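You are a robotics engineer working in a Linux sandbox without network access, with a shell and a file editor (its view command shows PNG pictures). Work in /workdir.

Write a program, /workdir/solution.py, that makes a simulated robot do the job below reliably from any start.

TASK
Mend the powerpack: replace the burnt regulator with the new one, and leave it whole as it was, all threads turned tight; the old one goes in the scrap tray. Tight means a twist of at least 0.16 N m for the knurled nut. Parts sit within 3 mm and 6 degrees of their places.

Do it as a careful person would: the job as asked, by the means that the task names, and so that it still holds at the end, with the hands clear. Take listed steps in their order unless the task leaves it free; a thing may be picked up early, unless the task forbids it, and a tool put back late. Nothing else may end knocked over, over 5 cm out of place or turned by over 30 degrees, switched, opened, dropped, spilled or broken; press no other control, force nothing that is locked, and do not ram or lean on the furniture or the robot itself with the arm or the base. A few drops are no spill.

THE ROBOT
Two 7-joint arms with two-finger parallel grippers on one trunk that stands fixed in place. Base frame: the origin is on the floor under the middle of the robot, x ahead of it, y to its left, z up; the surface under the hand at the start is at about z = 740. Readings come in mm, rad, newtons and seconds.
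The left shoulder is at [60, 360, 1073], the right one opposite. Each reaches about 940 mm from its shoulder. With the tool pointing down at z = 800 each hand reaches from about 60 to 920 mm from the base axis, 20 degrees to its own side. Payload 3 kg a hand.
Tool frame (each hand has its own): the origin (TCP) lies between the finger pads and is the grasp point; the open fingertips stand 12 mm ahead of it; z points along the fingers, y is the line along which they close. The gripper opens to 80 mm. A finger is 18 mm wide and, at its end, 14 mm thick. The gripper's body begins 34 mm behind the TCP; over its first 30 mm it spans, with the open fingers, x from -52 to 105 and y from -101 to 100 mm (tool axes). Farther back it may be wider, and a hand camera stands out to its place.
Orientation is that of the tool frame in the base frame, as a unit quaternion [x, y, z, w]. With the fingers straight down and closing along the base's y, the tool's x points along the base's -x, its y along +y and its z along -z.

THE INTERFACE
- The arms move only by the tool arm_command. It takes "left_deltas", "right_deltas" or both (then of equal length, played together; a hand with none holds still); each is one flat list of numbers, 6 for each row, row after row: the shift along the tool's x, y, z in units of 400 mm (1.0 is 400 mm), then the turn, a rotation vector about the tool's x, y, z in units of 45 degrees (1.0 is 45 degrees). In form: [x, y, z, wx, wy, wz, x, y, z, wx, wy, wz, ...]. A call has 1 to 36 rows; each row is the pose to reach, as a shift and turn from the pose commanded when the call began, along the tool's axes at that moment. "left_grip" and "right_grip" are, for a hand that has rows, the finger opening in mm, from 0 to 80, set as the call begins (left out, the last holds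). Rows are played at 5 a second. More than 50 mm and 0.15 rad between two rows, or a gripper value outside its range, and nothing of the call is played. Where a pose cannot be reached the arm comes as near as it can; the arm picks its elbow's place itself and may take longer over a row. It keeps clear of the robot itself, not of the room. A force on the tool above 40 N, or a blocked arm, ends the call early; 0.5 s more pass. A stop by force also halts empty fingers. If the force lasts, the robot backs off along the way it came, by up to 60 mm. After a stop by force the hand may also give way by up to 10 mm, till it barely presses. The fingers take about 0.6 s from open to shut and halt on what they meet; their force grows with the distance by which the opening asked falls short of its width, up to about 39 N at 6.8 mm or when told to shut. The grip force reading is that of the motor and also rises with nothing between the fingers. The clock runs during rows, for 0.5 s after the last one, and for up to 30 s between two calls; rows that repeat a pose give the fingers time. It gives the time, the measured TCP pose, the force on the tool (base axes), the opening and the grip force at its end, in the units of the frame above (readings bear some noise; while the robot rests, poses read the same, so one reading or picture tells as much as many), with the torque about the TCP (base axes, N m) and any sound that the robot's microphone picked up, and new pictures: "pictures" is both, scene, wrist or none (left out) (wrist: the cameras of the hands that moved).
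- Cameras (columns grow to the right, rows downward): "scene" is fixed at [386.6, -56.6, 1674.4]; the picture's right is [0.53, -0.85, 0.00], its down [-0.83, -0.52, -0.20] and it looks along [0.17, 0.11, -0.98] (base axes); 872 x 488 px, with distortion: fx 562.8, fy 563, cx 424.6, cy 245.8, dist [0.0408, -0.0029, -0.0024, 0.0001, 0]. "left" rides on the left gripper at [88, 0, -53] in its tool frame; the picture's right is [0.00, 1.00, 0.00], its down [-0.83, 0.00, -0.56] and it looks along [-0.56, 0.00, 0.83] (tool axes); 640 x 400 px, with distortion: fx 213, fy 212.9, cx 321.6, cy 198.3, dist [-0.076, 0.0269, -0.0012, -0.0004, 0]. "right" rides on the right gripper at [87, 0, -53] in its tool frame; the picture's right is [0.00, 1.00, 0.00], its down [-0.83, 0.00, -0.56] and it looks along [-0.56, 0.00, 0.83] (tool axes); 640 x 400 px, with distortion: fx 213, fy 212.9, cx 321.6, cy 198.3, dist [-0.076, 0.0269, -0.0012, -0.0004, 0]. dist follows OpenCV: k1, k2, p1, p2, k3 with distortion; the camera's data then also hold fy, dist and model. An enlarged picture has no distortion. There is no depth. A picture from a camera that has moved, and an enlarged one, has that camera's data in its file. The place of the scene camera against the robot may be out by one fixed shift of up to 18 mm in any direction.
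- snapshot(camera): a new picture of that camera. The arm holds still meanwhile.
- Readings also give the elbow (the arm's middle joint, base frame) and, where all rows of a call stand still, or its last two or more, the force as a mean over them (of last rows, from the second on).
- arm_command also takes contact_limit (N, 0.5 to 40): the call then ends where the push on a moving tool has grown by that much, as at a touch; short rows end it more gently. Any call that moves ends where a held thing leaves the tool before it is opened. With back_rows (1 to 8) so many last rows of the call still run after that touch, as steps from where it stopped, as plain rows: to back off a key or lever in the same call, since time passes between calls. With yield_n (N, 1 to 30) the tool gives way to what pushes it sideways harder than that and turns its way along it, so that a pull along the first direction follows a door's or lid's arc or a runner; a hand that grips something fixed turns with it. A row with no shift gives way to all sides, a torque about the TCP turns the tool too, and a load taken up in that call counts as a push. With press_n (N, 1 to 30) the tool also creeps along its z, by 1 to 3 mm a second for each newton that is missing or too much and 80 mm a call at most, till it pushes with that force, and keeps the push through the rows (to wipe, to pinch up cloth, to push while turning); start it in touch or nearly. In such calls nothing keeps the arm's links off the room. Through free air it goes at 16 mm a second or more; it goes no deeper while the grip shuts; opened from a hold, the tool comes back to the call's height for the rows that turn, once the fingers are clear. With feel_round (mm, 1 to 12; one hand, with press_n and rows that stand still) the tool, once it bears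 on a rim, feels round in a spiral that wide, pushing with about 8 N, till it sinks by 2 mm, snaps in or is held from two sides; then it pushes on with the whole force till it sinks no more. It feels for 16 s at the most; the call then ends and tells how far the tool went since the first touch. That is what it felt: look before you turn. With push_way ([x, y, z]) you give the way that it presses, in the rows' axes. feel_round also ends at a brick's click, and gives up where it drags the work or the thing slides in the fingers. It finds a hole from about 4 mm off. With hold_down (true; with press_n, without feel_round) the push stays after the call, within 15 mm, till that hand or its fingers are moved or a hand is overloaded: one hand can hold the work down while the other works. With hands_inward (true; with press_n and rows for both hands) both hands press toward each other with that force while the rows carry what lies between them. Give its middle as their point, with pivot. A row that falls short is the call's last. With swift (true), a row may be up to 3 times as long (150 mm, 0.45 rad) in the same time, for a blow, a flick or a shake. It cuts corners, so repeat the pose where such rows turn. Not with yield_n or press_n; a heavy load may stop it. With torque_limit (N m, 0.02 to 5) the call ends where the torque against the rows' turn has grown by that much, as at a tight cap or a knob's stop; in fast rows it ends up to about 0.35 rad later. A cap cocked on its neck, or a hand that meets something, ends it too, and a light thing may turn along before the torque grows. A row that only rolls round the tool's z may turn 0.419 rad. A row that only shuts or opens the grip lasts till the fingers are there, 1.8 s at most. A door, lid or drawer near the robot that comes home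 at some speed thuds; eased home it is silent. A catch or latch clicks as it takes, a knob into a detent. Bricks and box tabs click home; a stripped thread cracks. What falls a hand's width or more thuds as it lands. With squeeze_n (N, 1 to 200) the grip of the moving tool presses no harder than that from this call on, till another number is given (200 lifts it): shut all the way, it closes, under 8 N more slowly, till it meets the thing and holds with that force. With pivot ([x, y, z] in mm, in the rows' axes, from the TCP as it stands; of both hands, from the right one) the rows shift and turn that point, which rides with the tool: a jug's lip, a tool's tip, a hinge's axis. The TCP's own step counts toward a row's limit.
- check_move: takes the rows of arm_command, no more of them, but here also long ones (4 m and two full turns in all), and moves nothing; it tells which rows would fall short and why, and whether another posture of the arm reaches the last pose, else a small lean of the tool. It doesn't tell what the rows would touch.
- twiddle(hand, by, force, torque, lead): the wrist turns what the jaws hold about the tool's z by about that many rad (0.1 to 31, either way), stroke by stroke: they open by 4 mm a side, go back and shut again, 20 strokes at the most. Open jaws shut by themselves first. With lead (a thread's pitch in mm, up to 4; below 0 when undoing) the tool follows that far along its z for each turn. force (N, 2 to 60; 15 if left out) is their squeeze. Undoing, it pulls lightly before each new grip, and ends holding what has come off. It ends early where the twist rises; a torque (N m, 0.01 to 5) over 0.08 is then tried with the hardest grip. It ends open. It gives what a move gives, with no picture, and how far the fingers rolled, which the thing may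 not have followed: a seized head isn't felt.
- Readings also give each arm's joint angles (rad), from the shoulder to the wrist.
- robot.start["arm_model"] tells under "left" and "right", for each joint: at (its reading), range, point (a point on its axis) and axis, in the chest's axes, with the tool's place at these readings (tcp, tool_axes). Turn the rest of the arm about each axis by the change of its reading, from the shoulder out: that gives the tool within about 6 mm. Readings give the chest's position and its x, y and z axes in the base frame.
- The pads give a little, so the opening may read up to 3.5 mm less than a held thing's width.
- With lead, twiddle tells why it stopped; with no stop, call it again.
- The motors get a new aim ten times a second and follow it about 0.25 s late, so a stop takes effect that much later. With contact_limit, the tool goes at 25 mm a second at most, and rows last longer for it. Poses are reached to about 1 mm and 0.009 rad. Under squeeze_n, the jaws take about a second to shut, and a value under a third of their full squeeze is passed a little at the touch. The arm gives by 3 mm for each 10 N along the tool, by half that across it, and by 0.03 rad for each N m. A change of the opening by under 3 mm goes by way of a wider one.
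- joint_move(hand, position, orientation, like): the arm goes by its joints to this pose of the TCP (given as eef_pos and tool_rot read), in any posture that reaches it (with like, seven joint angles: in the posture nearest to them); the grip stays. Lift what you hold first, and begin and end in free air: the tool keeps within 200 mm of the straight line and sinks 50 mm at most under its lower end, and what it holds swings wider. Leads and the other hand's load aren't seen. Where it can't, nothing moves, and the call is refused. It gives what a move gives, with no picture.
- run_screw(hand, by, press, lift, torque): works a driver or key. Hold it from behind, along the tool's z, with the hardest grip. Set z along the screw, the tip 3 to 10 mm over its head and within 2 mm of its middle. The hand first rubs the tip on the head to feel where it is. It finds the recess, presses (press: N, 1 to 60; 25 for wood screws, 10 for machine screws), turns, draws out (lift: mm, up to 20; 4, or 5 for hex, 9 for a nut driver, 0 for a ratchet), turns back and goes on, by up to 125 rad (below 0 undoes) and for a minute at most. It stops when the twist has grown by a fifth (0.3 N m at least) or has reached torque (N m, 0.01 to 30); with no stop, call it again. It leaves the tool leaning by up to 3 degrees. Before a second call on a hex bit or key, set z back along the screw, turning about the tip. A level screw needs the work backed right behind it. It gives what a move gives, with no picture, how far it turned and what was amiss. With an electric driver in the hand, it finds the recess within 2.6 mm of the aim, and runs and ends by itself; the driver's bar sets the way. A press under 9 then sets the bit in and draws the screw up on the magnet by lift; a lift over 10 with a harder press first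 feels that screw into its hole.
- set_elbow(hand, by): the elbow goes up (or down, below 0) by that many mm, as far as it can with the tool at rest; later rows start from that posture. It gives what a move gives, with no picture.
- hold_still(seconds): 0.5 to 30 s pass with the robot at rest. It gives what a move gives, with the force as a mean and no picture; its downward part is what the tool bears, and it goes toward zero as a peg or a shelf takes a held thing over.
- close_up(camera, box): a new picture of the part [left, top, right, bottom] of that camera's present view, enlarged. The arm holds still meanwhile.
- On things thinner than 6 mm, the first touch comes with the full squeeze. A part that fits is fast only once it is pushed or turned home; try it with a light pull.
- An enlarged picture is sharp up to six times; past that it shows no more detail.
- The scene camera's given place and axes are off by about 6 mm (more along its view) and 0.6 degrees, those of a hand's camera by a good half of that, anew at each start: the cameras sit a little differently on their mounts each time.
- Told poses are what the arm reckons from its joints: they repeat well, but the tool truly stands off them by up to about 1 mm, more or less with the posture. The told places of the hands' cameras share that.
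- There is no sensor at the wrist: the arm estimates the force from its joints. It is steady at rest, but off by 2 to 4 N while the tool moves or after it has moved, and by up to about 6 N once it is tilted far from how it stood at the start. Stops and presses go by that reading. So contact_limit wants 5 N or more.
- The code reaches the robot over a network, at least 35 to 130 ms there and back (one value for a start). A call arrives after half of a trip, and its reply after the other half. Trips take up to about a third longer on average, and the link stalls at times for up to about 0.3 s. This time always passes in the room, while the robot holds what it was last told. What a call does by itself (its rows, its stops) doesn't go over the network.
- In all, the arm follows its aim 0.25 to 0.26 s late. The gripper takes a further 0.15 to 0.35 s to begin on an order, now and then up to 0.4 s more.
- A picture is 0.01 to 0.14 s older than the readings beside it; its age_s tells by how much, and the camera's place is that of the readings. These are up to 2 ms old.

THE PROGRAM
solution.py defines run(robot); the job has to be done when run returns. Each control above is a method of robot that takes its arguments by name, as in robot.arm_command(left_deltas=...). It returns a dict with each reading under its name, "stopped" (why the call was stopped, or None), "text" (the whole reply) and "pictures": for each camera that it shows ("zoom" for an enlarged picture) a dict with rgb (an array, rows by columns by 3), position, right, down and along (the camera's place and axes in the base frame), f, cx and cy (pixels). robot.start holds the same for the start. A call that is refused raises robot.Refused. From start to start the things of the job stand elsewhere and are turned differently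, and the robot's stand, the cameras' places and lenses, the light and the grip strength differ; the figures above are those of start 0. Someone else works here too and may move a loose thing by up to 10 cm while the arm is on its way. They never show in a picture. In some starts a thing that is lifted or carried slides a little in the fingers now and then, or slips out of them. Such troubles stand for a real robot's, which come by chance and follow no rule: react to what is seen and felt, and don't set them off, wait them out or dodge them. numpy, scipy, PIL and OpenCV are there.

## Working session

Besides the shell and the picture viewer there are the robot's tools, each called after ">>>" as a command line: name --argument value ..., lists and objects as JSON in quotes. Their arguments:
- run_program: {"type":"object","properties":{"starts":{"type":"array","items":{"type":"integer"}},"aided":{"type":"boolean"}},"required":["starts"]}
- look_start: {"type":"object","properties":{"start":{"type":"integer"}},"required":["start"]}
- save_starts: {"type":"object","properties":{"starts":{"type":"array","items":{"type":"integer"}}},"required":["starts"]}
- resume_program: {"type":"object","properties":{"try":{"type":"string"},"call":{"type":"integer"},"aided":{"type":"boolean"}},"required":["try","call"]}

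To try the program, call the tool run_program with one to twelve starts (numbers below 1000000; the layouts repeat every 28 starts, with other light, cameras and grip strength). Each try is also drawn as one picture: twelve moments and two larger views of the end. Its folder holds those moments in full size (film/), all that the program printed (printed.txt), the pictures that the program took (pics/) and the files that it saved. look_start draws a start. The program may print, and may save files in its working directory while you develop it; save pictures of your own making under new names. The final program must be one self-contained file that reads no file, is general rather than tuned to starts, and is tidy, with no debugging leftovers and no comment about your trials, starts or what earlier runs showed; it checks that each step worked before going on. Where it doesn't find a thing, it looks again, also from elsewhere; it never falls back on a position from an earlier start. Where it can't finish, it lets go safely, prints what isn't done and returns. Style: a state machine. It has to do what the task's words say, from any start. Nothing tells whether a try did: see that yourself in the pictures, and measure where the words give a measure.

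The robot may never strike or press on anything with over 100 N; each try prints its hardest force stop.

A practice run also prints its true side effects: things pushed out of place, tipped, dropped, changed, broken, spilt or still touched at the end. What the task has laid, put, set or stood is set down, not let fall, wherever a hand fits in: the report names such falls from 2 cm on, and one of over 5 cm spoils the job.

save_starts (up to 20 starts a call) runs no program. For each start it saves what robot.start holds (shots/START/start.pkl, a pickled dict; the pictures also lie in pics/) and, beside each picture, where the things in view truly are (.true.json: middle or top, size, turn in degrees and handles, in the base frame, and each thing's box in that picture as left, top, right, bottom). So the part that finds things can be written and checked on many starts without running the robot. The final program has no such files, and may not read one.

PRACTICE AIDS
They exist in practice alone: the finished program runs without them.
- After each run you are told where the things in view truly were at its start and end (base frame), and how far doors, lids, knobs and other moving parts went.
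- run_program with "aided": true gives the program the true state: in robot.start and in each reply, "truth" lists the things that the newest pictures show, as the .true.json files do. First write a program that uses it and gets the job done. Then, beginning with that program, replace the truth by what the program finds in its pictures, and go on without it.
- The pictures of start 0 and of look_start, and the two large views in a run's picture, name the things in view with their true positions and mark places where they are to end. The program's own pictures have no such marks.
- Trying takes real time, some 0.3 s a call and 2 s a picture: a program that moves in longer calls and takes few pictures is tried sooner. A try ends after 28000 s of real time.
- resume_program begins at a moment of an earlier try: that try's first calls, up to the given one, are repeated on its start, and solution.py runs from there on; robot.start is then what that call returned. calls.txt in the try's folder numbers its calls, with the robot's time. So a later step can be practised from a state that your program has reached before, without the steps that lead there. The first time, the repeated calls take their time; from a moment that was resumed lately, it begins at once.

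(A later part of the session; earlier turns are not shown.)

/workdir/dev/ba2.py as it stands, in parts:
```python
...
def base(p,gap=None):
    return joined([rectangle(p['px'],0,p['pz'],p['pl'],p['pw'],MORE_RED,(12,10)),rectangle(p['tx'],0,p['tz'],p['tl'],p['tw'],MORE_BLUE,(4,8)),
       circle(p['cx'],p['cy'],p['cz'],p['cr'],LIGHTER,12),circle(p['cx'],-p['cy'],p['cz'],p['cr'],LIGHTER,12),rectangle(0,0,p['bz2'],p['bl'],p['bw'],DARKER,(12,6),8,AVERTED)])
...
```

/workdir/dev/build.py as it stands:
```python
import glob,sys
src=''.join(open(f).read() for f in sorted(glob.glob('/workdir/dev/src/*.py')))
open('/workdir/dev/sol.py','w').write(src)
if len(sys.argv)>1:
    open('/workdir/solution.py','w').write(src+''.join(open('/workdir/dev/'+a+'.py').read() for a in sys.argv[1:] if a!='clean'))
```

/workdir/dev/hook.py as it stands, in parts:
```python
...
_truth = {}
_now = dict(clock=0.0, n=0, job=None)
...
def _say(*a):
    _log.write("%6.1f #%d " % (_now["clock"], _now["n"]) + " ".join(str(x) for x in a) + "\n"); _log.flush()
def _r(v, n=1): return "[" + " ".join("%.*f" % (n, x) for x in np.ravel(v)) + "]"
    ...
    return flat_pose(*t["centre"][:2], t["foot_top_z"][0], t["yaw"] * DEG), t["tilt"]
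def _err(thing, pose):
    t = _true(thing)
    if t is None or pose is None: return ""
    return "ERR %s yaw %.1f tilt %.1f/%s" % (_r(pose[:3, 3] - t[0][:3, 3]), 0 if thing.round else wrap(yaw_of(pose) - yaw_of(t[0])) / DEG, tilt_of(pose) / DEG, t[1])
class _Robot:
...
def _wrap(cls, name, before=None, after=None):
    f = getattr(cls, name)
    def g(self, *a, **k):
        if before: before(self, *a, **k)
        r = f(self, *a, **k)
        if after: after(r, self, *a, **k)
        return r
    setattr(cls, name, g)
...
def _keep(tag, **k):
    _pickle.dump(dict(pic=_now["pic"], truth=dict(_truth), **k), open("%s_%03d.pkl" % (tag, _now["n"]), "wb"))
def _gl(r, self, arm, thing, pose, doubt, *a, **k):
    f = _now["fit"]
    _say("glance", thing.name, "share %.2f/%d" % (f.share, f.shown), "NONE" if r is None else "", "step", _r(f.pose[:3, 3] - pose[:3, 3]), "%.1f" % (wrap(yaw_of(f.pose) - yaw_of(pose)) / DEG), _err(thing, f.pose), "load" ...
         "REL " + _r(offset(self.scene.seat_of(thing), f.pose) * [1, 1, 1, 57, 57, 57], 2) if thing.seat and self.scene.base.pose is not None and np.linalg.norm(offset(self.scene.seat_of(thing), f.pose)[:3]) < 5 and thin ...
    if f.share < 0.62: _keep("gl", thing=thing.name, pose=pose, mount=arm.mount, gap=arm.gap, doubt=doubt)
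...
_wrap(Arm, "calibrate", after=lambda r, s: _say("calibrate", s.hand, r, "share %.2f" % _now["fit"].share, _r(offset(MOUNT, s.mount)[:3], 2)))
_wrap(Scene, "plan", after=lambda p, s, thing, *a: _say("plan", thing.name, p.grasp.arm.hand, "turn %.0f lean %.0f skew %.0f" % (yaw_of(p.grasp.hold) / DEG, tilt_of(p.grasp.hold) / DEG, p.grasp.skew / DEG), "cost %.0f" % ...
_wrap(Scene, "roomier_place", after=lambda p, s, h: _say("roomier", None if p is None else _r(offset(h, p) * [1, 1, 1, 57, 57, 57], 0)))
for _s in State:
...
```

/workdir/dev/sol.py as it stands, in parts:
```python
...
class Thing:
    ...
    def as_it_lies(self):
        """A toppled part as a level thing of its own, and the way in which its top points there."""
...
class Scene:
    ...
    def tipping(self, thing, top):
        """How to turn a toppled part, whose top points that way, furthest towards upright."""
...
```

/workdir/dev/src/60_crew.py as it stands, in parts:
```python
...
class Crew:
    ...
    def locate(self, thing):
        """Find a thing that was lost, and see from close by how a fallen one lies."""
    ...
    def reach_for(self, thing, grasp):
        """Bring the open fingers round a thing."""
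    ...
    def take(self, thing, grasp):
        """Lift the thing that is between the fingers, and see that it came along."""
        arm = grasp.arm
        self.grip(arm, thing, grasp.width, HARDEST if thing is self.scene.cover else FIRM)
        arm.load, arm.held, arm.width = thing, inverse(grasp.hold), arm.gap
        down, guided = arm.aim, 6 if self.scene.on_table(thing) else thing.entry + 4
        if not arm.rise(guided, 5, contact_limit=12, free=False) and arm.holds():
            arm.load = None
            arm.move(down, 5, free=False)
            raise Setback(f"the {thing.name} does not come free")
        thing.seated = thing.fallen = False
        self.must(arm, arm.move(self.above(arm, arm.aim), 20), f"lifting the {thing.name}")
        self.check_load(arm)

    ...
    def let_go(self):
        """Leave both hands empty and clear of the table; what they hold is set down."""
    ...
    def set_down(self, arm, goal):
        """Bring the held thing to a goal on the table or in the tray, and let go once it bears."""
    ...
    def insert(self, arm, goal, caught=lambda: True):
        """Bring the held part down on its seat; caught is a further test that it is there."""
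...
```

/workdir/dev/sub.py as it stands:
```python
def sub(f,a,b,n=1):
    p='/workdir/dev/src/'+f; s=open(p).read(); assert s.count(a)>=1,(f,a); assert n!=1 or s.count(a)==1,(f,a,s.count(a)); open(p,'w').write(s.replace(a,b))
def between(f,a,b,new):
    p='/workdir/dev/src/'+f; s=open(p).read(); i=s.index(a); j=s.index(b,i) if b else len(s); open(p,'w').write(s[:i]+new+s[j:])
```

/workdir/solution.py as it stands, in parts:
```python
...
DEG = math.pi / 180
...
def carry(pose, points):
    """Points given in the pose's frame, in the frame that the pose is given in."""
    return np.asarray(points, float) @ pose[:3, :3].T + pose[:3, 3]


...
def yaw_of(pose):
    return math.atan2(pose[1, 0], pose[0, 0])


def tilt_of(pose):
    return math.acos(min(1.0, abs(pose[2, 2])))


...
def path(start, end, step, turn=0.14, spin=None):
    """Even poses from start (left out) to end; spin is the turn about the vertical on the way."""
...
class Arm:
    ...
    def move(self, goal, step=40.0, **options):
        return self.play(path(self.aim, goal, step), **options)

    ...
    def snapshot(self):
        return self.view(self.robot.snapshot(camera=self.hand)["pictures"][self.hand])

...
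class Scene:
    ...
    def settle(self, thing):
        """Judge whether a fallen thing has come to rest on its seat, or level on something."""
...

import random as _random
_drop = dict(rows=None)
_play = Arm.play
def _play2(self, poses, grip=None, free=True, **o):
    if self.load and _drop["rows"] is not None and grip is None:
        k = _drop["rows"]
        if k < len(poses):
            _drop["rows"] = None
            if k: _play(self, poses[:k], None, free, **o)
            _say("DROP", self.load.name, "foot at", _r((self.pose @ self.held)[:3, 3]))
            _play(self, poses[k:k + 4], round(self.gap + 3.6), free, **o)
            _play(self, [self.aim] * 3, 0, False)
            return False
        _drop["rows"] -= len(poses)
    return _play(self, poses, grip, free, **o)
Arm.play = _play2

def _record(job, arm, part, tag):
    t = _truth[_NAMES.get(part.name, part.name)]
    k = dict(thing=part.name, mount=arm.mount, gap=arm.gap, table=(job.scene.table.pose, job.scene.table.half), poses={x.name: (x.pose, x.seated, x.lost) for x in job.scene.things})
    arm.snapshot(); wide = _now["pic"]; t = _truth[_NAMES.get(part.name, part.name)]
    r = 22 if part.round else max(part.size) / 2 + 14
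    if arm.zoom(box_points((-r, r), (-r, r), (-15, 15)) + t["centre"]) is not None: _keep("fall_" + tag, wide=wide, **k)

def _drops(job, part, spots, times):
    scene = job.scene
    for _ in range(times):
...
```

```bash
cd /workdir && python3 - <<'E'
import sys; sys.path.insert(0,'dev')
from sub import *
sub('60_crew.py','arm.move(down, 5, free=False)','arm.move(down, 5, contact_limit=20, free=False)')
p='dev/hook.py'; s=open(p).read()
s=s.replace("tilt_of(p.grasp.hold) / DEG","p.grasp.lean / DEG")
s=s.replace('''_wrap(Scene, "roomier_place"''','''def _ex(r, self, arm, thing, pose):
    t = _truth.get(thing.name)
    _say("examine", thing.name, None if r is None else "share %.2f/%d merit %.0f tilt %.0f at %s" % (r.share, r.shown, r.merit, tilt_of(r.pose) / DEG, _r(carry(r.pose, thing.middle))), "TRUE %s %s" % (t["tilt"], t["centre"]) if t else "")
    if r is None or not t or abs(tilt_of(r.pose) / DEG - t["tilt"]) > 12: _keep("ex", thing=thing.name, pose=pose, mount=arm.mount, gap=arm.gap)
_wrap(Crew, "examine", after=_ex)
_wrap(Scene, "tipping", after=lambda p, s, thing, top: _say("TIP", thing.name, _r(thing.size), p.grasp.arm.hand, "turn %.0f lean %.0f by %.0f left %.0f cost %.0f" % (yaw_of(p.grasp.hold) / DEG, p.grasp.lean / DEG, tilt_of(p.goal) / DEG, math.acos(np.clip(p.goal[2, :3] @ top, -1, 1)) / DEG, p.cost), _r(p.goal[:3, 3], 0)))
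_wrap(Scene, "roomier_place"''')
s=s.replace('''def _err(thing, pose):
''','''def _err(thing, pose):
    if _now["job"] and thing not in _now["job"].scene.things and pose is not None and thing.name in _truth:
        return "MID %s tilt %.1f/%s" % (_r(carry(pose, thing.middle) - _truth[thing.name]["centre"]), tilt_of(pose) / DEG, _truth[thing.name]["tilt"])
''')
s=s.replace('''if thing.seat and self.scene.base.pose is not None and''','''if thing.seat and self.scene.base.pose is not None and''')
open(p,'w').write(s)
open('dev/tips.py','w').write('''

import random as _random
def _topple(job, part, times):
    scene = job.scene
    for k in range(times):
        job.locate(part)
        lying, top = part.as_it_lies(); scene.settle(lying)
        plan = scene.tipping(lying, -top)
        part.lost = part.fallen = True
        job.reach_for(lying, plan.grasp); job.take(lying, plan.grasp); job.set_down(plan.grasp.arm, plan.goal)
        plan.grasp.arm.snapshot(); _say("TOPPLED", _truth[part.name]); print("TOPPLED", part.name, _truth[part.name]["tilt"])

def _after(name, parts):
    f = getattr(Job, name); done = []
    def g(self):
        f(self)
        if not done and _now.get("state") == name.upper():
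            done.append(1)
            for part in parts(self.scene):
                try: _topple(self, part, 2)
                except Setback as e: print("TOPPLE FAILED", e); self.let_go()
    setattr(Job, name, g)
_after("undo_nut", lambda s: [s.nut])
_after("lift_sink", lambda s: [s.sink, s.new])
''')
E
python3 dev/build.py hook tips audit; tail -5 solution.py
```

```text
    for k in range(5):
        arm.roll(8 * DEG, 0.04, free=False); t = arm.reading[arm.hand + "_ft_torque"][2]; q = arm.pose
        out.append("%.0f/%.0f:%.2f%s" % (offset(p, q)[5] / DEG, wrap((y0 - yaw()) * DEG) / DEG, t - t0, " CRACK" if "crack" in arm.reading["text"] else ""))
    print("AUDIT grip", g, " ".join(out))
    job.release(arm); job.withdraw()
```

>>> run_program --starts '[29,31,37,50]' --aided true

```text
start 29: the program ran to its end; ended at 363 s after 285 calls; force stops 0; side effects: none; picture: runs/023_start29/film.png
truly, at the start (base frame, mm): powerpack base middle [638.0, -39.0, 776.0], turned -177.0 degrees; new regulator middle [394.0, 18.0, 748.0], turned -143.0 degrees; powerpack cover middle [638.0, -39.0, 785.0], turned -177.0 degrees; knurled nut middle [652.0, -38.0, 812.0], turned -177.0 degrees; scrap top [503.0, 105.0, 744.0], turned -131.0 degrees; scrap tray middle [503.0, 105.0, 752.0], turned -131.0 degrees
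truly, at the end (base frame, mm): powerpack base middle [639.0, -39.0, 776.0], turned -177.0 degrees; new regulator middle [394.0, 18.0, 748.0], turned -143.0 degrees; heat sink middle [663.0, 285.0, 751.0], turned -132.0 degrees; powerpack cover middle [768.0, 137.0, 773.0], turned 139.0 degrees; knurled nut middle [458.0, -86.0, 747.0], turned -103.0 degrees; burnt regulator middle [593.0, -42.0, 769.0], turned -177.0 degrees; scrap top [503.0, 105.0, 744.0], turned -131.0 degrees; scrap tray middle [503.0, 105.0, 752.0], turned -131.0 degrees
TOPPLED knurled nut 90
TOPPLED knurled nut 180
Setback while trying to lay the heat sink aside: the left arm stopped lowering the heat sink: stopped in row 19 (left hand): the force on the tool changed by as much as was asked; the commanded pose now lies on the row's line, as far along as the tool got.
TOPPLE FAILED the left arm stopped lowering the heat sink: stopped in row 16 (left hand): the force on the tool changed by as much as was asked; the commanded pose now lies on the row's line, as far along as the tool got
Setback while trying to lay the heat sink aside: the left arm stopped lowering the heat sink: stopped in row 19 (left hand): the force on the tool changed by as much as was asked; the commanded pose now lies on the row's line, as far along as the tool got.
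Setback while trying to lay the heat sink aside: the left arm stopped on its way: out of reach.
Setback while trying to lay the heat sink aside: the left arm stopped on its way: out of reach.
Setback while trying to lay the heat sink aside: the left arm stopped on its way: out of reach.
Setback while trying to lay the heat sink aside: the left arm stopped on its way: out of reach.
Setback while trying to lay the heat sink aside: the left arm stopped on its way: out of reach.
Setback while trying to lay the heat sink aside: the left arm stopped on its way: out of reach.
Setback while trying to lay the heat sink aside: the left arm stopped on its way: out of reach.
Setback while trying to lay the heat sink aside: the left arm stopped on its way: out of reach.
Setback while trying to lay the heat sink aside: the left arm stopped on its way: out of reach.
Setback while trying to lay the heat sink aside: the left arm stopped on its way: out of reach.
Not done: lay the heat sink aside; put the burnt regulator in the scrap tray; seat the new regulator; seat the heat sink; seat the cover; start the nut on its thread; turn the nut tight; put the pack back where it stood; take the hands clear.

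start 31: the program ran to its end; ended at 485 s after 400 calls; force stops 0; side effects: none; picture: runs/023_start31/film.png
truly, at the start (base frame, mm): powerpack base middle [521.0, -556.0, 776.0], turned -171.0 degrees; new regulator middle [329.0, -490.0, 748.0], turned 130.0 degrees; powerpack cover middle [521.0, -556.0, 785.0], turned -171.0 degrees; knurled nut middle [535.0, -554.0, 812.0], turned -171.0 degrees; scrap top [527.0, -393.0, 744.0], turned -33.0 degrees; scrap tray middle [527.0, -393.0, 752.0], turned -33.0 degrees
truly, at the end (base frame, mm): powerpack base middle [521.0, -556.0, 776.0], turned -171.0 degrees; new regulator middle [475.0, -563.0, 769.0], turned -171.0 degrees; heat sink middle [339.0, -381.0, 759.0], turned -96.0 degrees; powerpack cover middle [724.0, -540.0, 773.0], turned 114.0 degrees; knurled nut middle [418.0, -443.0, 747.0], turned -19.0 degrees; burnt regulator middle [527.0, -392.0, 752.0], turned 147.0 degrees; scrap top [527.0, -393.0, 744.0], turned -33.0 degrees
TOPPLE FAILED the right arm stopped lowering the knurled nut: stopped in row 19 (right hand): the force on the tool changed by as much as was asked; the commanded pose now lies on the row's line, as far along as the tool got
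Setback while trying to undo the nut and lay it aside: the right arm stopped lowering the knurled nut: out of reach.
Setback while trying to lay the heat sink aside: the right arm stopped lowering the heat sink: out of reach.
TOPPLED heat sink 90
TOPPLE FAILED the heat sink is nowhere to be seen
TOPPLE FAILED the right arm stopped on its way: out of reach
Setback while trying to seat the heat sink: no hand can turn the heat sink over where it lies.
Setback while trying to seat the heat sink: no hand can turn the heat sink over where it lies.
Setback while trying to seat the heat sink: no hand can turn the heat sink over where it lies.
Setback while trying to seat the heat sink: no hand can turn the heat sink over where it lies.
Setback while trying to seat the heat sink: no hand can turn the heat sink over where it lies.
Setback while trying to seat the heat sink: no hand can turn the heat sink over where it lies.
Setback while trying to seat the heat sink: no hand can turn the heat sink over where it lies.
Setback while trying to seat the heat sink: no hand can turn the heat sink over where it lies.
Setback while trying to seat the heat sink: no hand can turn the heat sink over where it lies.
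Not done: seat the heat sink; seat the cover; start the nut on its thread; turn the nut tight; put the pack back where it stood; take the hands clear.

start 37: the program ran to its end; ended at 723 s after 531 calls; force stops 0; side effects: none; picture: runs/023_start37/film.png
truly, at the start (base frame, mm): powerpack base middle [483.0, -459.0, 776.0], turned 139.0 degrees; new regulator middle [402.0, -331.0, 748.0], turned -24.0 degrees; powerpack cover middle [483.0, -459.0, 785.0], turned 139.0 degrees; knurled nut middle [494.0, -469.0, 812.0], turned 139.0 degrees; scrap top [745.0, -420.0, 744.0], turned 180.0 degrees; scrap tray middle [745.0, -420.0, 752.0], turned 180.0 degrees
truly, at the end (base frame, mm): powerpack base middle [482.0, -459.0, 776.0], turned 138.0 degrees; new regulator middle [448.0, -429.0, 769.0], turned 138.0 degrees; powerpack cover middle [482.0, -460.0, 785.0], turned 138.0 degrees; knurled nut middle [493.0, -468.0, 812.0], turned 93.0 degrees; burnt regulator middle [746.0, -418.0, 752.0], turned -180.0 degrees; scrap top [746.0, -418.0, 744.0], turned 180.0 degrees
TOPPLED knurled nut 90
TOPPLED knurled nut 180
TOPPLE FAILED the right arm stopped lowering the heat sink: stopped in row 19 (right hand): the force on the tool changed by as much as was asked; the commanded pose now lies on the row's line, as far along as the tool got
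TOPPLE FAILED the right arm stopped on its way: stopped in row 14 (right hand): the arm was blocked; the commanded pose is now the measured one
The powerpack is mended.
AUDIT grip 37.3 7/3:0.25 15/7:0.27 23/7:0.16 32/7:0.05 39/7:0.24

start 50: the program ran to its end; ended at 428 s after 312 calls; force stops 0; side effects: none; picture: runs/023_start50/film.png
truly, at the start (base frame, mm): powerpack base middle [625.0, -77.0, 776.0], turned -99.0 degrees; new regulator middle [625.0, -261.0, 748.0], turned 144.0 degrees; powerpack cover middle [625.0, -77.0, 785.0], turned -99.0 degrees; knurled nut middle [627.0, -63.0, 812.0], turned -99.0 degrees; scrap top [764.0, 83.0, 744.0], turned -120.0 degrees; scrap tray middle [764.0, 83.0, 752.0], turned -120.0 degrees
truly, at the end (base frame, mm): powerpack base middle [625.0, -76.0, 776.0], turned -99.0 degrees; new regulator middle [603.0, -245.0, 748.0], turned 159.0 degrees; heat sink middle [655.0, 131.0, 759.0], turned 156.0 degrees; powerpack cover middle [502.0, -75.0, 773.0], turned -99.0 degrees; knurled nut middle [689.0, 161.0, 747.0], turned -105.0 degrees; burnt regulator middle [617.0, -122.0, 769.0], turned -99.0 degrees; scrap top [764.0, 83.0, 744.0], turned -120.0 degrees
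Setback while trying to undo the nut and lay it aside: the left arm stopped lowering the knurled nut: stopped in row 16 (left hand): the held thing left the tool; the commanded pose is now the measured one.
TOPPLED knurled nut 90
TOPPLED knurled nut 180
TOPPLED heat sink 90
TOPPLE FAILED no hand can turn the heat sink over where it lies
TOPPLE FAILED the right arm stopped lowering the new regulator: stopped in row 15 (right hand): the force on the tool changed by as much as was asked; the commanded pose now lies on the row's line, as far along as the tool got
Setback while trying to lay the heat sink aside: the right arm stopped lowering the new regulator: stopped in row 19 (right hand): the force on the tool changed by as much as was asked; the commanded pose now lies on the row's line, as far along as the tool got.
Setback while trying to lay the heat sink aside: no hand can turn the heat sink over where it lies.
Setback while trying to lay the heat sink aside: no hand can turn the heat sink over where it lies.
Setback while trying to lay the heat sink aside: no hand can turn the heat sink over where it lies.
Setback while trying to lay the heat sink aside: no hand can turn the heat sink over where it lies.
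Setback while trying to lay the heat sink aside: no hand can turn the heat sink over where it lies.
Setback while trying to lay the heat sink aside: no hand can turn the heat sink over where it lies.
Setback while trying to lay the heat sink aside: no hand can turn the heat sink over where it lies.
Setback while trying to lay the heat sink aside: no hand can turn the heat sink over where it lies.
Not done: lay the heat sink aside; put the burnt regulator in the scrap tray; seat the new regulator; seat the heat sink; seat the cover; start the nut on its thread; turn the nut tight; put the pack back where it stood; take the hands clear.
```

```bash
cd /workdir && n=$(grep -n "TIP heat" runs/023_start29/log.txt | head -1 | cut -d: -f1); sed -n "$((n-1)),$((n+32))p" runs/023_start29/log.txt | cut -c1-215; echo; grep -h "TIP" runs/023_*/log.txt | cut -c1-170
```

```text
 294.8 #228 ===== LIFT_SINK turns 6.00 real 431
 294.8 #228 TIP heat sink [52.0 38.0 22.0] left turn -90 lean -30 by 80 left 100 cost 170 [595 218 760]
 299.0 #229   l 16 {'left_grip': 61.0} [583.9 205.9 850.5] yaw 137 F [-1.9 1.2 -1.7] Tz -0.19 gap 60.5 0.1   
 299.0 #230 glance heat sink share 0.85/148  step [0.4 0.2 -0.7] 0.1 MID [0.2 0.0 -0.7] tilt 0.1/0  
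 300.8 #231   l 5 {} [583.8 206.4 783.3] yaw 138 F [0.4 0.7 -0.4] Tz -0.12 gap 60.5 0.0   
 300.8 #232 glance heat sink share 0.66/148  step [-0.2 -0.2 -0.5] 0.4 MID [0.0 -0.1 -1.2] tilt 0.0/0  
 302.7 #233   l 6 {'contact_limit': 8} [583.4 205.6 761.0] yaw 139 F [-2.2 0.3 -0.1] Tz -0.04 gap 60.5 0.1   
 304.1 #234   l 1 {'squeeze_n': 25, 'left_grip': 0.0} [583.3 205.8 760.8] yaw 139 F [-1.6 0.4 -0.8] Tz -0.13 gap 51.8 23.0   
 305.0 #235   l 2 {'contact_limit': 12} [583.5 205.8 766.5] yaw 139 F [-0.2 -0.7 -3.0] Tz -0.15 gap 51.8 22.6   
 306.6 #236   l 5 {} [583.5 206.4 856.8] yaw 139 F [-0.3 0.1 -1.5] Tz -0.21 gap 51.8 22.9   
 306.6 #237 load heat sink share 0.22/147 step [0.0 0.0 0.0] [0.0 0.0 0.0] MID [-0.5 0.4 -2.1] tilt 0.0/0
 309.8 #238   l 11 {} [611.5 202.6 858.0] yaw 138 F [-2.0 0.4 -0.8] Tz 0.07 gap 51.8 22.6   
 309.8 #239 load heat sink share 0.27/120 step [0.0 0.0 0.0] [0.0 0.0 0.0] MID [-1.2 1.4 -0.1] tilt 80.1/80
 313.8 #240   l 19 {'contact_limit': 8} [612.5 202.1 795.0] yaw 138 F [-1.3 0.6 -1.9] Tz -0.01 gap 51.8 22.7  STOP stopped in row 16 (left hand): the force on the tool changed by as much as was asked; the  
 313.8 #240 !!!!! SETBACK the left arm stopped lowering the heat sink: stopped in row 16 (left hand): the force on the tool changed by as much as was asked; the commanded pose now lies on the row's line, as far alon
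 315.2 #241   l 4 {} [612.2 202.7 858.4] yaw 138 F [-2.4 0.8 -2.0] Tz 0.06 gap 51.8 23.5   
 319.2 #242   l 16 {} [458.6 -53.8 859.1] yaw -177 F [-1.0 0.8 -0.6] Tz -0.20 gap 51.8 22.5   
 319.2 #243 load heat sink share 0.20/119 step [0.0 0.0 0.0] [0.0 0.0 0.0] MID [-0.5 0.2 -1.8] tilt 0.3/0
 323.9 #244   l 19 {'contact_limit': 8} [458.9 -53.5 775.5] yaw -177 F [-0.7 0.2 -0.9] Tz -0.27 gap 51.8 22.9  STOP stopped in row 19 (left hand): the force on the tool changed by as much as was asked; the  
 323.9 #244 !!!!! SETBACK the left arm stopped lowering the heat sink: stopped in row 19 (left hand): the force on the tool changed by as much as was asked; the commanded pose now lies on the row's line, as far alon
 325.6 #245   l 5 {} [458.9 -53.5 857.8] yaw -177 F [-1.3 -0.1 -2.2] Tz -0.26 gap 51.8 22.9   
 328.9 #246   l 14 {} [663.3 285.8 856.6] yaw 139 F [-0.4 -0.7 -2.2] Tz -0.02 gap 51.4 22.8   
 328.9 #247 load heat sink share 0.30/122 step [0.0 0.0 0.0] [0.0 0.0 0.0] MID [-0.8 0.7 0.7] tilt 0.4/1
 333.5 #248   l 19 {'contact_limit': 8} [663.2 284.5 768.2] yaw 138 F [0.9 0.5 -2.0] Tz -0.20 gap 51.4 22.6   
 333.5 #249 load heat sink share 0.34/123 step [0.0 0.0 0.0] [0.0 0.0 0.0] MID [-0.8 0.5 1.3] tilt 0.1/1
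 336.0 #250   l 8 {'contact_limit': 6} [662.8 285.4 763.7] yaw 138 F [-0.5 0.8 -2.5] Tz -0.11 gap 51.4 22.6  STOP stopped in row 8 (left hand): the force on the tool changed by as much as was asked; the c 
 336.0 #250 lower heat sink height 0.8 off [0.1 0.4 0.8 -0.1 0.1 -0.3]
 337.2 #251   l 1 {'left_grip': 60.0} [662.7 285.4 763.7] yaw 138 F [0.1 0.8 -2.2] Tz -0.15 gap 59.5 0.2   
 338.7 #252   l 3 {'contact_limit': 10} [663.1 285.8 785.5] yaw 138 F [-0.8 0.2 -0.3] Tz -0.13 gap 59.5 0.1   
 339.9 #253   l 3 {} [663.2 285.4 852.7] yaw 138 F [0.5 2.2 -1.2] Tz -0.28 gap 59.5 0.0   
 339.9 #254 glance heat sink share 0.83/148  step [0.3 -0.7 -1.1] 0.0 MID [-0.1 0.1 -1.1] tilt 0.1/0  
 339.9 #255 spot new regulator None 
 341.4 #256   l 8 {} [643.0 251.5 879.4] yaw 142 F [-2.4 1.7 -0.9] Tz -0.18 gap 59.5 0.1   
 341.4 #256 !!!!! SETBACK the left arm stopped on its way: out of reach

 166.1 #135 TIP knurled nut [22.6 22.6 15.0] left turn -90 lean -20 by 70 left 110 cost 216 [459 -76 750]
 208.1 #168 TIP knurled nut [22.6 15.0 22.6] left turn 90 lean -20 by 65 left 25 cost 49 [459 -76 748]
 294.8 #228 TIP heat sink [52.0 38.0 22.0] left turn -90 lean -30 by 80 left 100 cost 170 [595 218 760]
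 143.9 #108 TIP knurled nut [22.5 22.5 15.0] right turn 0 lean -20 by 70 left 110 cost 209 [372 -412 750]
 248.3 #184 TIP heat sink [38.0 52.0 22.0] right turn 180 lean -20 by 80 left 100 cost 166 [324 -380 760]
 324.9 #237 TIP new regulator [34.0 52.0 16.0] right turn 0 lean -30 by 80 left 100 cost 164 [324 -476 758]
 153.7 #108 TIP knurled nut [22.5 22.5 15.0] right turn -90 lean -20 by 70 left 110 cost 217 [560 -335 750]
 198.1 #143 TIP knurled nut [22.6 15.0 22.6] right turn 90 lean -10 by 60 left 30 cost 48 [576 -335 747]
 273.6 #198 TIP heat sink [52.0 38.0 22.0] right turn 0 lean -20 by 80 left 100 cost 174 [656 -559 767]
 310.4 #220 TIP new regulator [52.0 34.0 16.0] right turn -90 lean -30 by 80 left 100 cost 173 [368 -318 758]
 471.4 #343 TIP knurled nut [22.4 22.4 15.0] right turn 15 lean -20 by 70 left 110 cost 206 [592 -335 752]
 506.9 #375 TIP knurled nut [22.6 15.0 22.6] right turn -90 lean -30 by 60 left 30 cost 60 [608 -335 746]
 136.3 #107 TIP knurled nut [22.6 22.6 15.0] left turn 180 lean -20 by 70 left 110 cost 210 [694 162 750]
 174.3 #134 TIP knurled nut [22.6 15.0 22.6] left turn 90 lean -20 by 65 left 25 cost 47 [682 151 748]
 252.4 #190 TIP heat sink [38.0 52.0 22.0] left turn 180 lean -20 by 80 left 100 cost 162 [648 117 760]
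 295.4 #217 TIP new regulator [34.0 52.0 16.0] right turn -90 lean -20 by 80 left 100 cost 190 [648 117 767]
```

View /workdir/runs/023_start29/film.png

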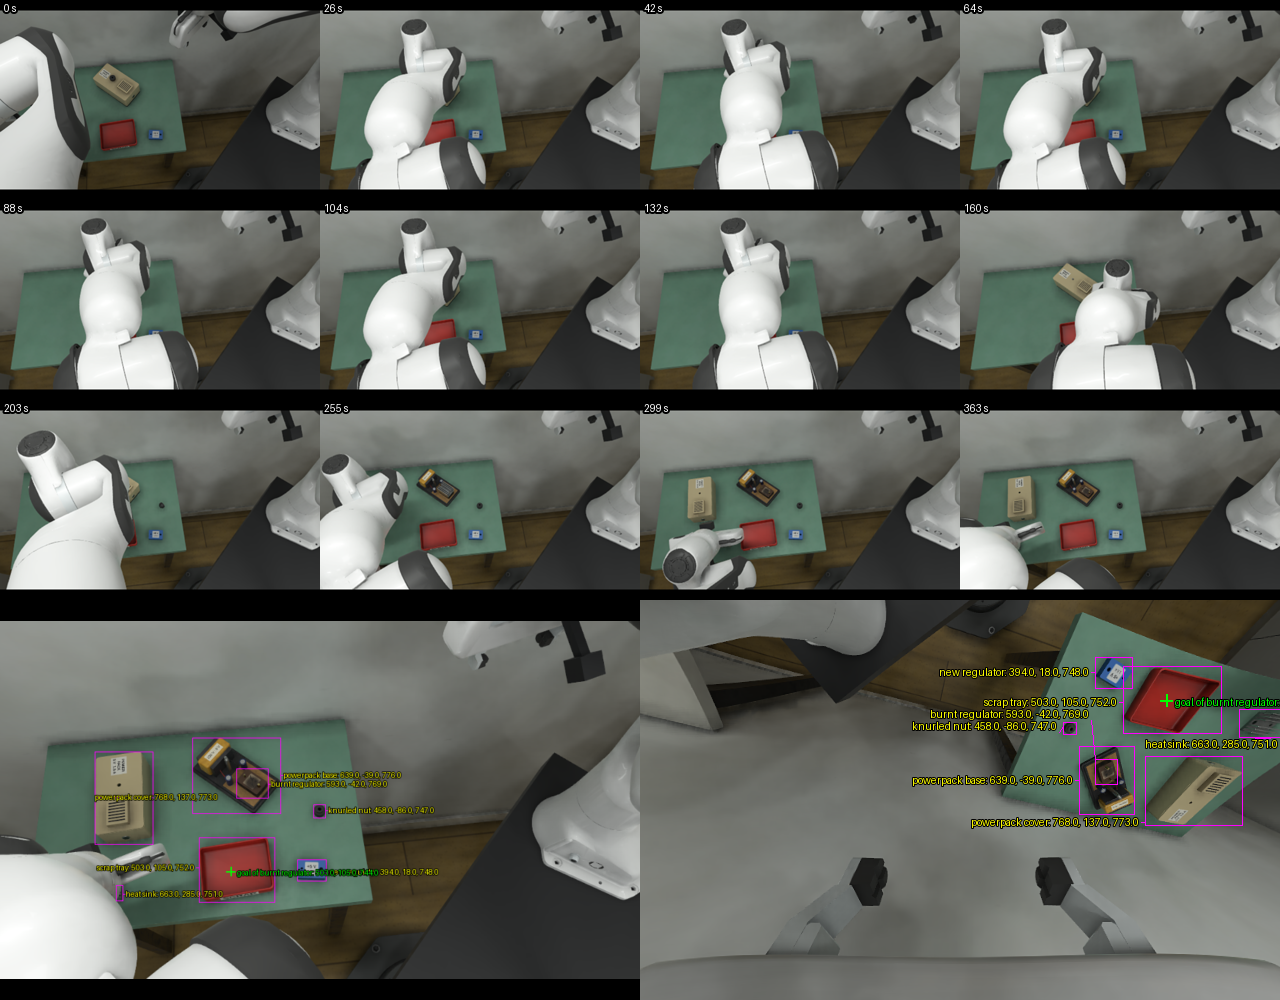

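```bash
cd /workdir && for s in 31 37 50; do echo "=== $s"; grep -n -E "TIP|STOP stopped|SETBACK|TRUTH|lower " runs/023_start$s/log.txt | grep -v "torque grew" | awk '/TIP/{f=1} f' | cut -c1-150 | head -24; done; ls runs/023_start37/film runs/023_start29/pics | head -40 | tr '\n' ' '
```

```text
=== 31
116: 143.9 #108 TIP knurled nut [22.5 22.5 15.0] right turn 0 lean -20 by 70 left 110 cost 209 [372 -412 750]
128: 163.0 #120   r 19 {'contact_limit': 8} [386.9 -417.7 767.9] yaw 159 F [-1.0 1.7 -1.8] Tz -0.17 gap 22.8 23.3  STOP stopped in row 19 (right hand)
129: 163.0 #120 !!!!! SETBACK the right arm stopped lowering the knurled nut: stopped in row 19 (right hand): the force on the tool changed by as much
134: 174.5 #124 !!!!! SETBACK the right arm stopped lowering the knurled nut: out of reach
140: 184.7 #130   r 8 {'contact_limit': 6} [419.1 -443.8 756.5] yaw 174 F [-1.1 0.6 0.5] Tz -0.18 gap 22.8 23.3  STOP stopped in row 8 (right hand): t
141: 184.7 #130 lower knurled nut height -0.3 off [-0.6 -0.2 -0.3 -0.0 -0.0 -0.1]
171: 213.7 #157   r 8 {'contact_limit': 6} [705.5 -497.7 807.0] yaw 114 F [-1.8 -0.9 -0.3] Tz -0.09 gap 39.6 30.9  STOP stopped in row 8 (right hand):
172: 213.7 #157 lower cover height 0.7 off [-0.5 -0.6 0.9 -0.2 0.1 0.1]
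192: 234.6 #174 !!!!! SETBACK the right arm stopped lowering the heat sink: out of reach
198: 244.3 #180   r 8 {'contact_limit': 6} [323.5 -587.8 761.0] yaw 144 F [-1.7 1.0 -0.1] Tz -0.15 gap 37.5 24.1  STOP stopped in row 7 (right hand): 
199: 244.3 #180 lower heat sink height -0.0 off [0.5 -0.1 -0.0 -0.4 -0.0 0.3]
205: 248.3 #184 TIP heat sink [38.0 52.0 22.0] right turn 180 lean -20 by 80 left 100 cost 166 [324 -380 760]
219: 275.1 #198   r 8 {'contact_limit': 6} [346.4 -382.7 762.4] yaw 173 F [-1.1 0.1 0.7] Tz -0.25 gap 51.8 24.4  STOP stopped in row 8 (right hand): t
220: 275.1 #198 lower heat sink height -2.8 off [2.7 -0.4 -0.4 -0.1 0.0 0.2]
260: 324.9 #237 !!!!! SETBACK the heat sink is nowhere to be seen
261: 324.9 #237 TIP new regulator [34.0 52.0 16.0] right turn 0 lean -30 by 80 left 100 cost 164 [324 -476 758]
264: 339.0 #239 !!!!! SETBACK the right arm stopped on its way: out of reach
284: 359.3 #256 lower burnt regulator height -0.6 off [-0.1 -0.6 -0.6 -0.3 0.1 -0.2]
317: 396.1 #287   r 22 {'contact_limit': 9} [475.2 -563.6 779.3] yaw -171 F [-1.7 0.3 0.3] Tz -0.05 gap 33.4 24.6  STOP stopped in row 22 (right hand)
318: 396.1 #287 lower new regulator height 0.1 off [0.1 -0.1 0.1 -0.0 0.2 0.1]
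354: 438.1 #321 !!!!! SETBACK no hand can turn the heat sink over where it lies
358: 440.5 #323 !!!!! SETBACK no hand can turn the heat sink over where it lies
373: 447.5 #336 !!!!! SETBACK no hand can turn the heat sink over where it lies
391: 457.3 #352 !!!!! SETBACK no hand can turn the heat sink over where it lies
=== 37
116: 153.7 #108 TIP knurled nut [22.5 22.5 15.0] right turn -90 lean -20 by 70 left 110 cost 217 [560 -335 750]
132: 182.2 #124   r 8 {'contact_limit': 6} [576.5 -332.6 755.4] yaw -172 F [-1.6 0.7 1.9] Tz 0.30 gap 22.8 22.0  STOP stopped in row 8 (right hand): t
133: 182.2 #124 lower knurled nut height -0.4 off [-0.5 0.5 0.2 0.0 0.2 0.2]
153: 198.1 #143 TIP knurled nut [22.6 15.0 22.6] right turn 90 lean -10 by 60 left 30 cost 48 [576 -335 747]
167: 217.6 #157   r 8 {'contact_limit': 6} [593.1 -333.7 755.1] yaw -175 F [-0.5 0.9 1.9] Tz 0.21 gap 22.8 21.8  STOP stopped in row 8 (right hand): t
168: 217.6 #157 lower knurled nut height -0.3 off [-0.2 -0.3 0.1 0.2 0.1 0.1]
188: 243.5 #175   r 8 {'contact_limit': 6} [596.1 -397.5 807.0] yaw -86 F [0.8 -1.2 3.5] Tz 0.06 gap 39.6 36.7  STOP stopped in row 8 (right hand): th
189: 243.5 #175 lower cover height 0.9 off [0.3 0.8 0.8 0.0 -0.1 -0.0]
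210: 269.5 #194   r 8 {'contact_limit': 6} [687.2 -527.2 760.5] yaw -176 F [-0.4 0.9 2.4] Tz 0.11 gap 37.7 22.3  STOP stopped in row 8 (right hand): t
211: 269.5 #194 lower heat sink height -0.1 off [-0.4 -0.3 -0.1 -0.0 -0.2 -0.0]
216: 273.6 #198 TIP heat sink [52.0 38.0 22.0] right turn 0 lean -20 by 80 left 100 cost 174 [656 -559 767]
228: 292.9 #210   r 19 {'contact_limit': 8} [660.7 -537.5 782.4] yaw -101 F [1.7 -0.3 -0.5] Tz -0.07 gap 37.7 22.8  STOP stopped in row 19 (right hand
229: 292.9 #210 !!!!! SETBACK the right arm stopped lowering the heat sink: stopped in row 19 (right hand): the force on the tool changed by as much a
235: 306.3 #216   r 8 {'contact_limit': 6} [767.7 -527.7 762.3] yaw -177 F [-1.0 0.3 1.2] Tz 0.01 gap 37.7 23.1  STOP stopped in row 8 (right hand): t
236: 306.3 #216 lower heat sink height 0.0 off [-0.4 0.1 0.0 0.2 0.2 0.1]
241: 310.4 #220 TIP new regulator [52.0 34.0 16.0] right turn -90 lean -30 by 80 left 100 cost 173 [368 -318 758]
242: 313.9 #221   r 14 {'right_grip': 61.0} [460.1 -360.6 851.6] yaw -124 F [1.4 0.9 2.7] Tz 0.10 gap 60.7 0.0  STOP stopped in row 14 (right hand): t
243: 313.9 #221 !!!!! SETBACK the right arm stopped on its way: stopped in row 14 (right hand): the arm was blocked; the commanded pose is now the mea
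262: 335.5 #238   r 8 {'contact_limit': 6} [745.5 -417.3 762.5] yaw 180 F [0.5 -0.4 -0.1] Tz 0.05 gap 33.4 21.8  STOP stopped in row 7 (right hand): t
263: 335.5 #238 lower burnt regulator height 0.1 off [0.1 0.1 0.1 -0.1 0.1 0.1]
298: 380.9 #271   r 22 {'contact_limit': 9} [448.8 -428.8 778.9] yaw -42 F [0.3 0.0 1.6] Tz 0.09 gap 33.4 22.2  STOP stopped in row 22 (right hand): t
299: 380.9 #271 lower new regulator height -0.3 off [-0.1 0.2 -0.3 0.0 0.1 -0.1]
339: 433.9 #309   r 12 {'contact_limit': 9} [449.3 -429.1 796.9] yaw 139 F [-1.9 -0.6 1.4] Tz 0.11 gap 37.7 21.9  STOP stopped in row 12 (right hand):
340: 433.9 #309 lower heat sink height -0.0 off [-0.3 -0.2 -0.0 -0.2 -0.0 0.2]
=== 50
116: 136.3 #107 TIP knurled nut [22.6 22.6 15.0] left turn 180 lean -20 by 70 left 110 cost 210 [694 162 750]
131: 163.2 #122   l 8 {'contact_limit': 6} [700.0 176.0 756.2] yaw -114 F [0.0 1.5 2.9] Tz 0.28 gap 23.2 23.6  STOP stopped in row 8 (left hand): the 
132: 163.2 #122 lower knurled nut height -2.5 off [2.5 -0.0 -0.4 -0.1 -0.1 0.2]
145: 174.3 #134 TIP knurled nut [22.6 15.0 22.6] left turn 90 lean -20 by 65 left 25 cost 47 [682 151 748]
159: 196.3 #148   l 8 {'contact_limit': 6} [691.5 166.3 755.3] yaw -119 F [0.6 0.0 0.2] Tz 0.13 gap 22.6 25.2  STOP stopped in row 8 (left hand): the 
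160: 196.3 #148 lower knurled nut height -0.7 off [-0.2 -0.8 0.0 -0.0 -0.1 0.1]
181: 223.6 #167   l 8 {'contact_limit': 6} [494.4 -123.0 807.5] yaw 81 F [1.9 0.7 0.9] Tz -0.15 gap 39.4 31.7  STOP stopped in row 8 (left hand): the 
182: 223.6 #167 lower cover height 0.2 off [0.2 0.7 0.3 -0.0 0.2 -0.0]
203: 248.6 #186   l 8 {'contact_limit': 6} [648.4 116.3 759.4] yaw -130 F [0.0 0.0 2.7] Tz -0.38 gap 37.5 25.8  STOP stopped in row 8 (left hand): the
204: 248.6 #186 lower heat sink height -0.6 off [0.4 -0.2 -0.6 0.0 -0.3 -0.1]
209: 252.4 #190 TIP heat sink [38.0 52.0 22.0] left turn 180 lean -20 by 80 left 100 cost 162 [648 117 760]
223: 277.1 #204   l 8 {'contact_limit': 6} [658.9 138.6 762.6] yaw -114 F [-1.2 0.9 0.7] Tz 0.07 gap 51.8 25.9  STOP stopped in row 8 (left hand): the
224: 277.1 #204 lower heat sink height -3.2 off [3.1 -0.5 -0.5 -0.1 0.1 0.2]
238: 295.4 #217 !!!!! SETBACK no hand can turn the heat sink over where it lies
239: 295.4 #217 TIP new regulator [34.0 52.0 16.0] right turn -90 lean -20 by 80 left 100 cost 190 [648 117 767]
253: 324.7 #231   r 19 {'contact_limit': 8} [631.6 129.6 808.1] yaw -35 F [-1.9 -0.1 3.2] Tz 0.11 gap 33.1 24.8  STOP stopped in row 15 (right hand): 
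254: 324.7 #231 !!!!! SETBACK the right arm stopped lowering the new regulator: stopped in row 15 (right hand): the force on the tool changed by as mu
258: 335.7 #235   r 19 {'contact_limit': 8} [683.2 172.5 776.0] yaw -125 F [0.4 -1.1 2.3] Tz -0.11 gap 33.1 24.9  STOP stopped in row 19 (right hand):
259: 335.7 #235 !!!!! SETBACK the right arm stopped lowering the new regulator: stopped in row 19 (right hand): the force on the tool changed by as mu
265: 347.8 #241   r 8 {'contact_limit': 6} [602.9 -244.6 761.1] yaw 159 F [-3.4 0.6 2.2] Tz -0.01 gap 33.1 25.3  STOP stopped in row 8 (right hand): t
266: 347.8 #241 lower new regulator height 0.3 off [-0.4 0.2 0.3 0.0 -0.1 -0.3]
275: 359.9 #248 !!!!! SETBACK no hand can turn the heat sink over where it lies
286: 368.7 #257 !!!!! SETBACK no hand can turn the heat sink over where it lies
297: 377.4 #266 !!!!! SETBACK no hand can turn the heat sink over where it lies
runs/023_start29/pics: 000_left.json 000_left.png 000_right.json 000_right.png 000_scene.json 000_scene.png 001_zoom.json 001_zoom.png 002_zoom.json 002_zoom.png 003_left.json 003_left.png 004_right.json 004_right.png 005_zoom.json 005_zoom.png 006_zoom.json 006_zoom.png 007_zoom.json 007_zoom.png 011_zoom.json 011_zoom.png 012_zoom.json 012_zoom.png 014_zoom.json 014_zoom.png 150_zoom.json 150_zoom.png 152_zoom.json 152_zoom.png 155_zoom.json 155_zoom.png 160_zoom.json 160_zoom.png 163_zoom.json 163_zoom.png 165_zoom.json 165_zoom.png 170_zoom.json 
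```

```bash
cd /workdir; ls; ls dev dev/src; wc -l dev/src/*; cat dev/build.py
```

```text
dev
pics
runs
shots
solution.py
start0
view
dev:
audit.py
ba.py
ba1.pkl
ba2.py
ba3.py
base.py
build.py
cal1.py
col.py
colstat.py
drops.py
hook.py
kin_test.py
m1.py
m2.py
mont.py
mounts.pkl
plan_all.py
plan_test.py
rec_test.py
rect.py
showld.py
sol.py
src
src_021
sub.py
sum.py
t.py
t2.py
tab.py
tips.py

dev/src:
10_geometry.py
20_edges.py
25_things.py
30_view.py
35_find.py
40_arm.py
50_plan.py
60_crew.py
70_job.py
  134 dev/src/10_geometry.py
  113 dev/src/20_edges.py
  174 dev/src/25_things.py
  178 dev/src/30_view.py
  122 dev/src/35_find.py
  199 dev/src/40_arm.py
  346 dev/src/50_plan.py
  326 dev/src/60_crew.py
  272 dev/src/70_job.py
 1864 total
import glob,sys
src=''.join(open(f).read() for f in sorted(glob.glob('/workdir/dev/src/*.py')))
open('/workdir/dev/sol.py','w').write(src)
if len(sys.argv)>1:
    open('/workdir/solution.py','w').write(src+''.join(open('/workdir/dev/'+a+'.py').read() for a in sys.argv[1:] if a!='clean'))
```

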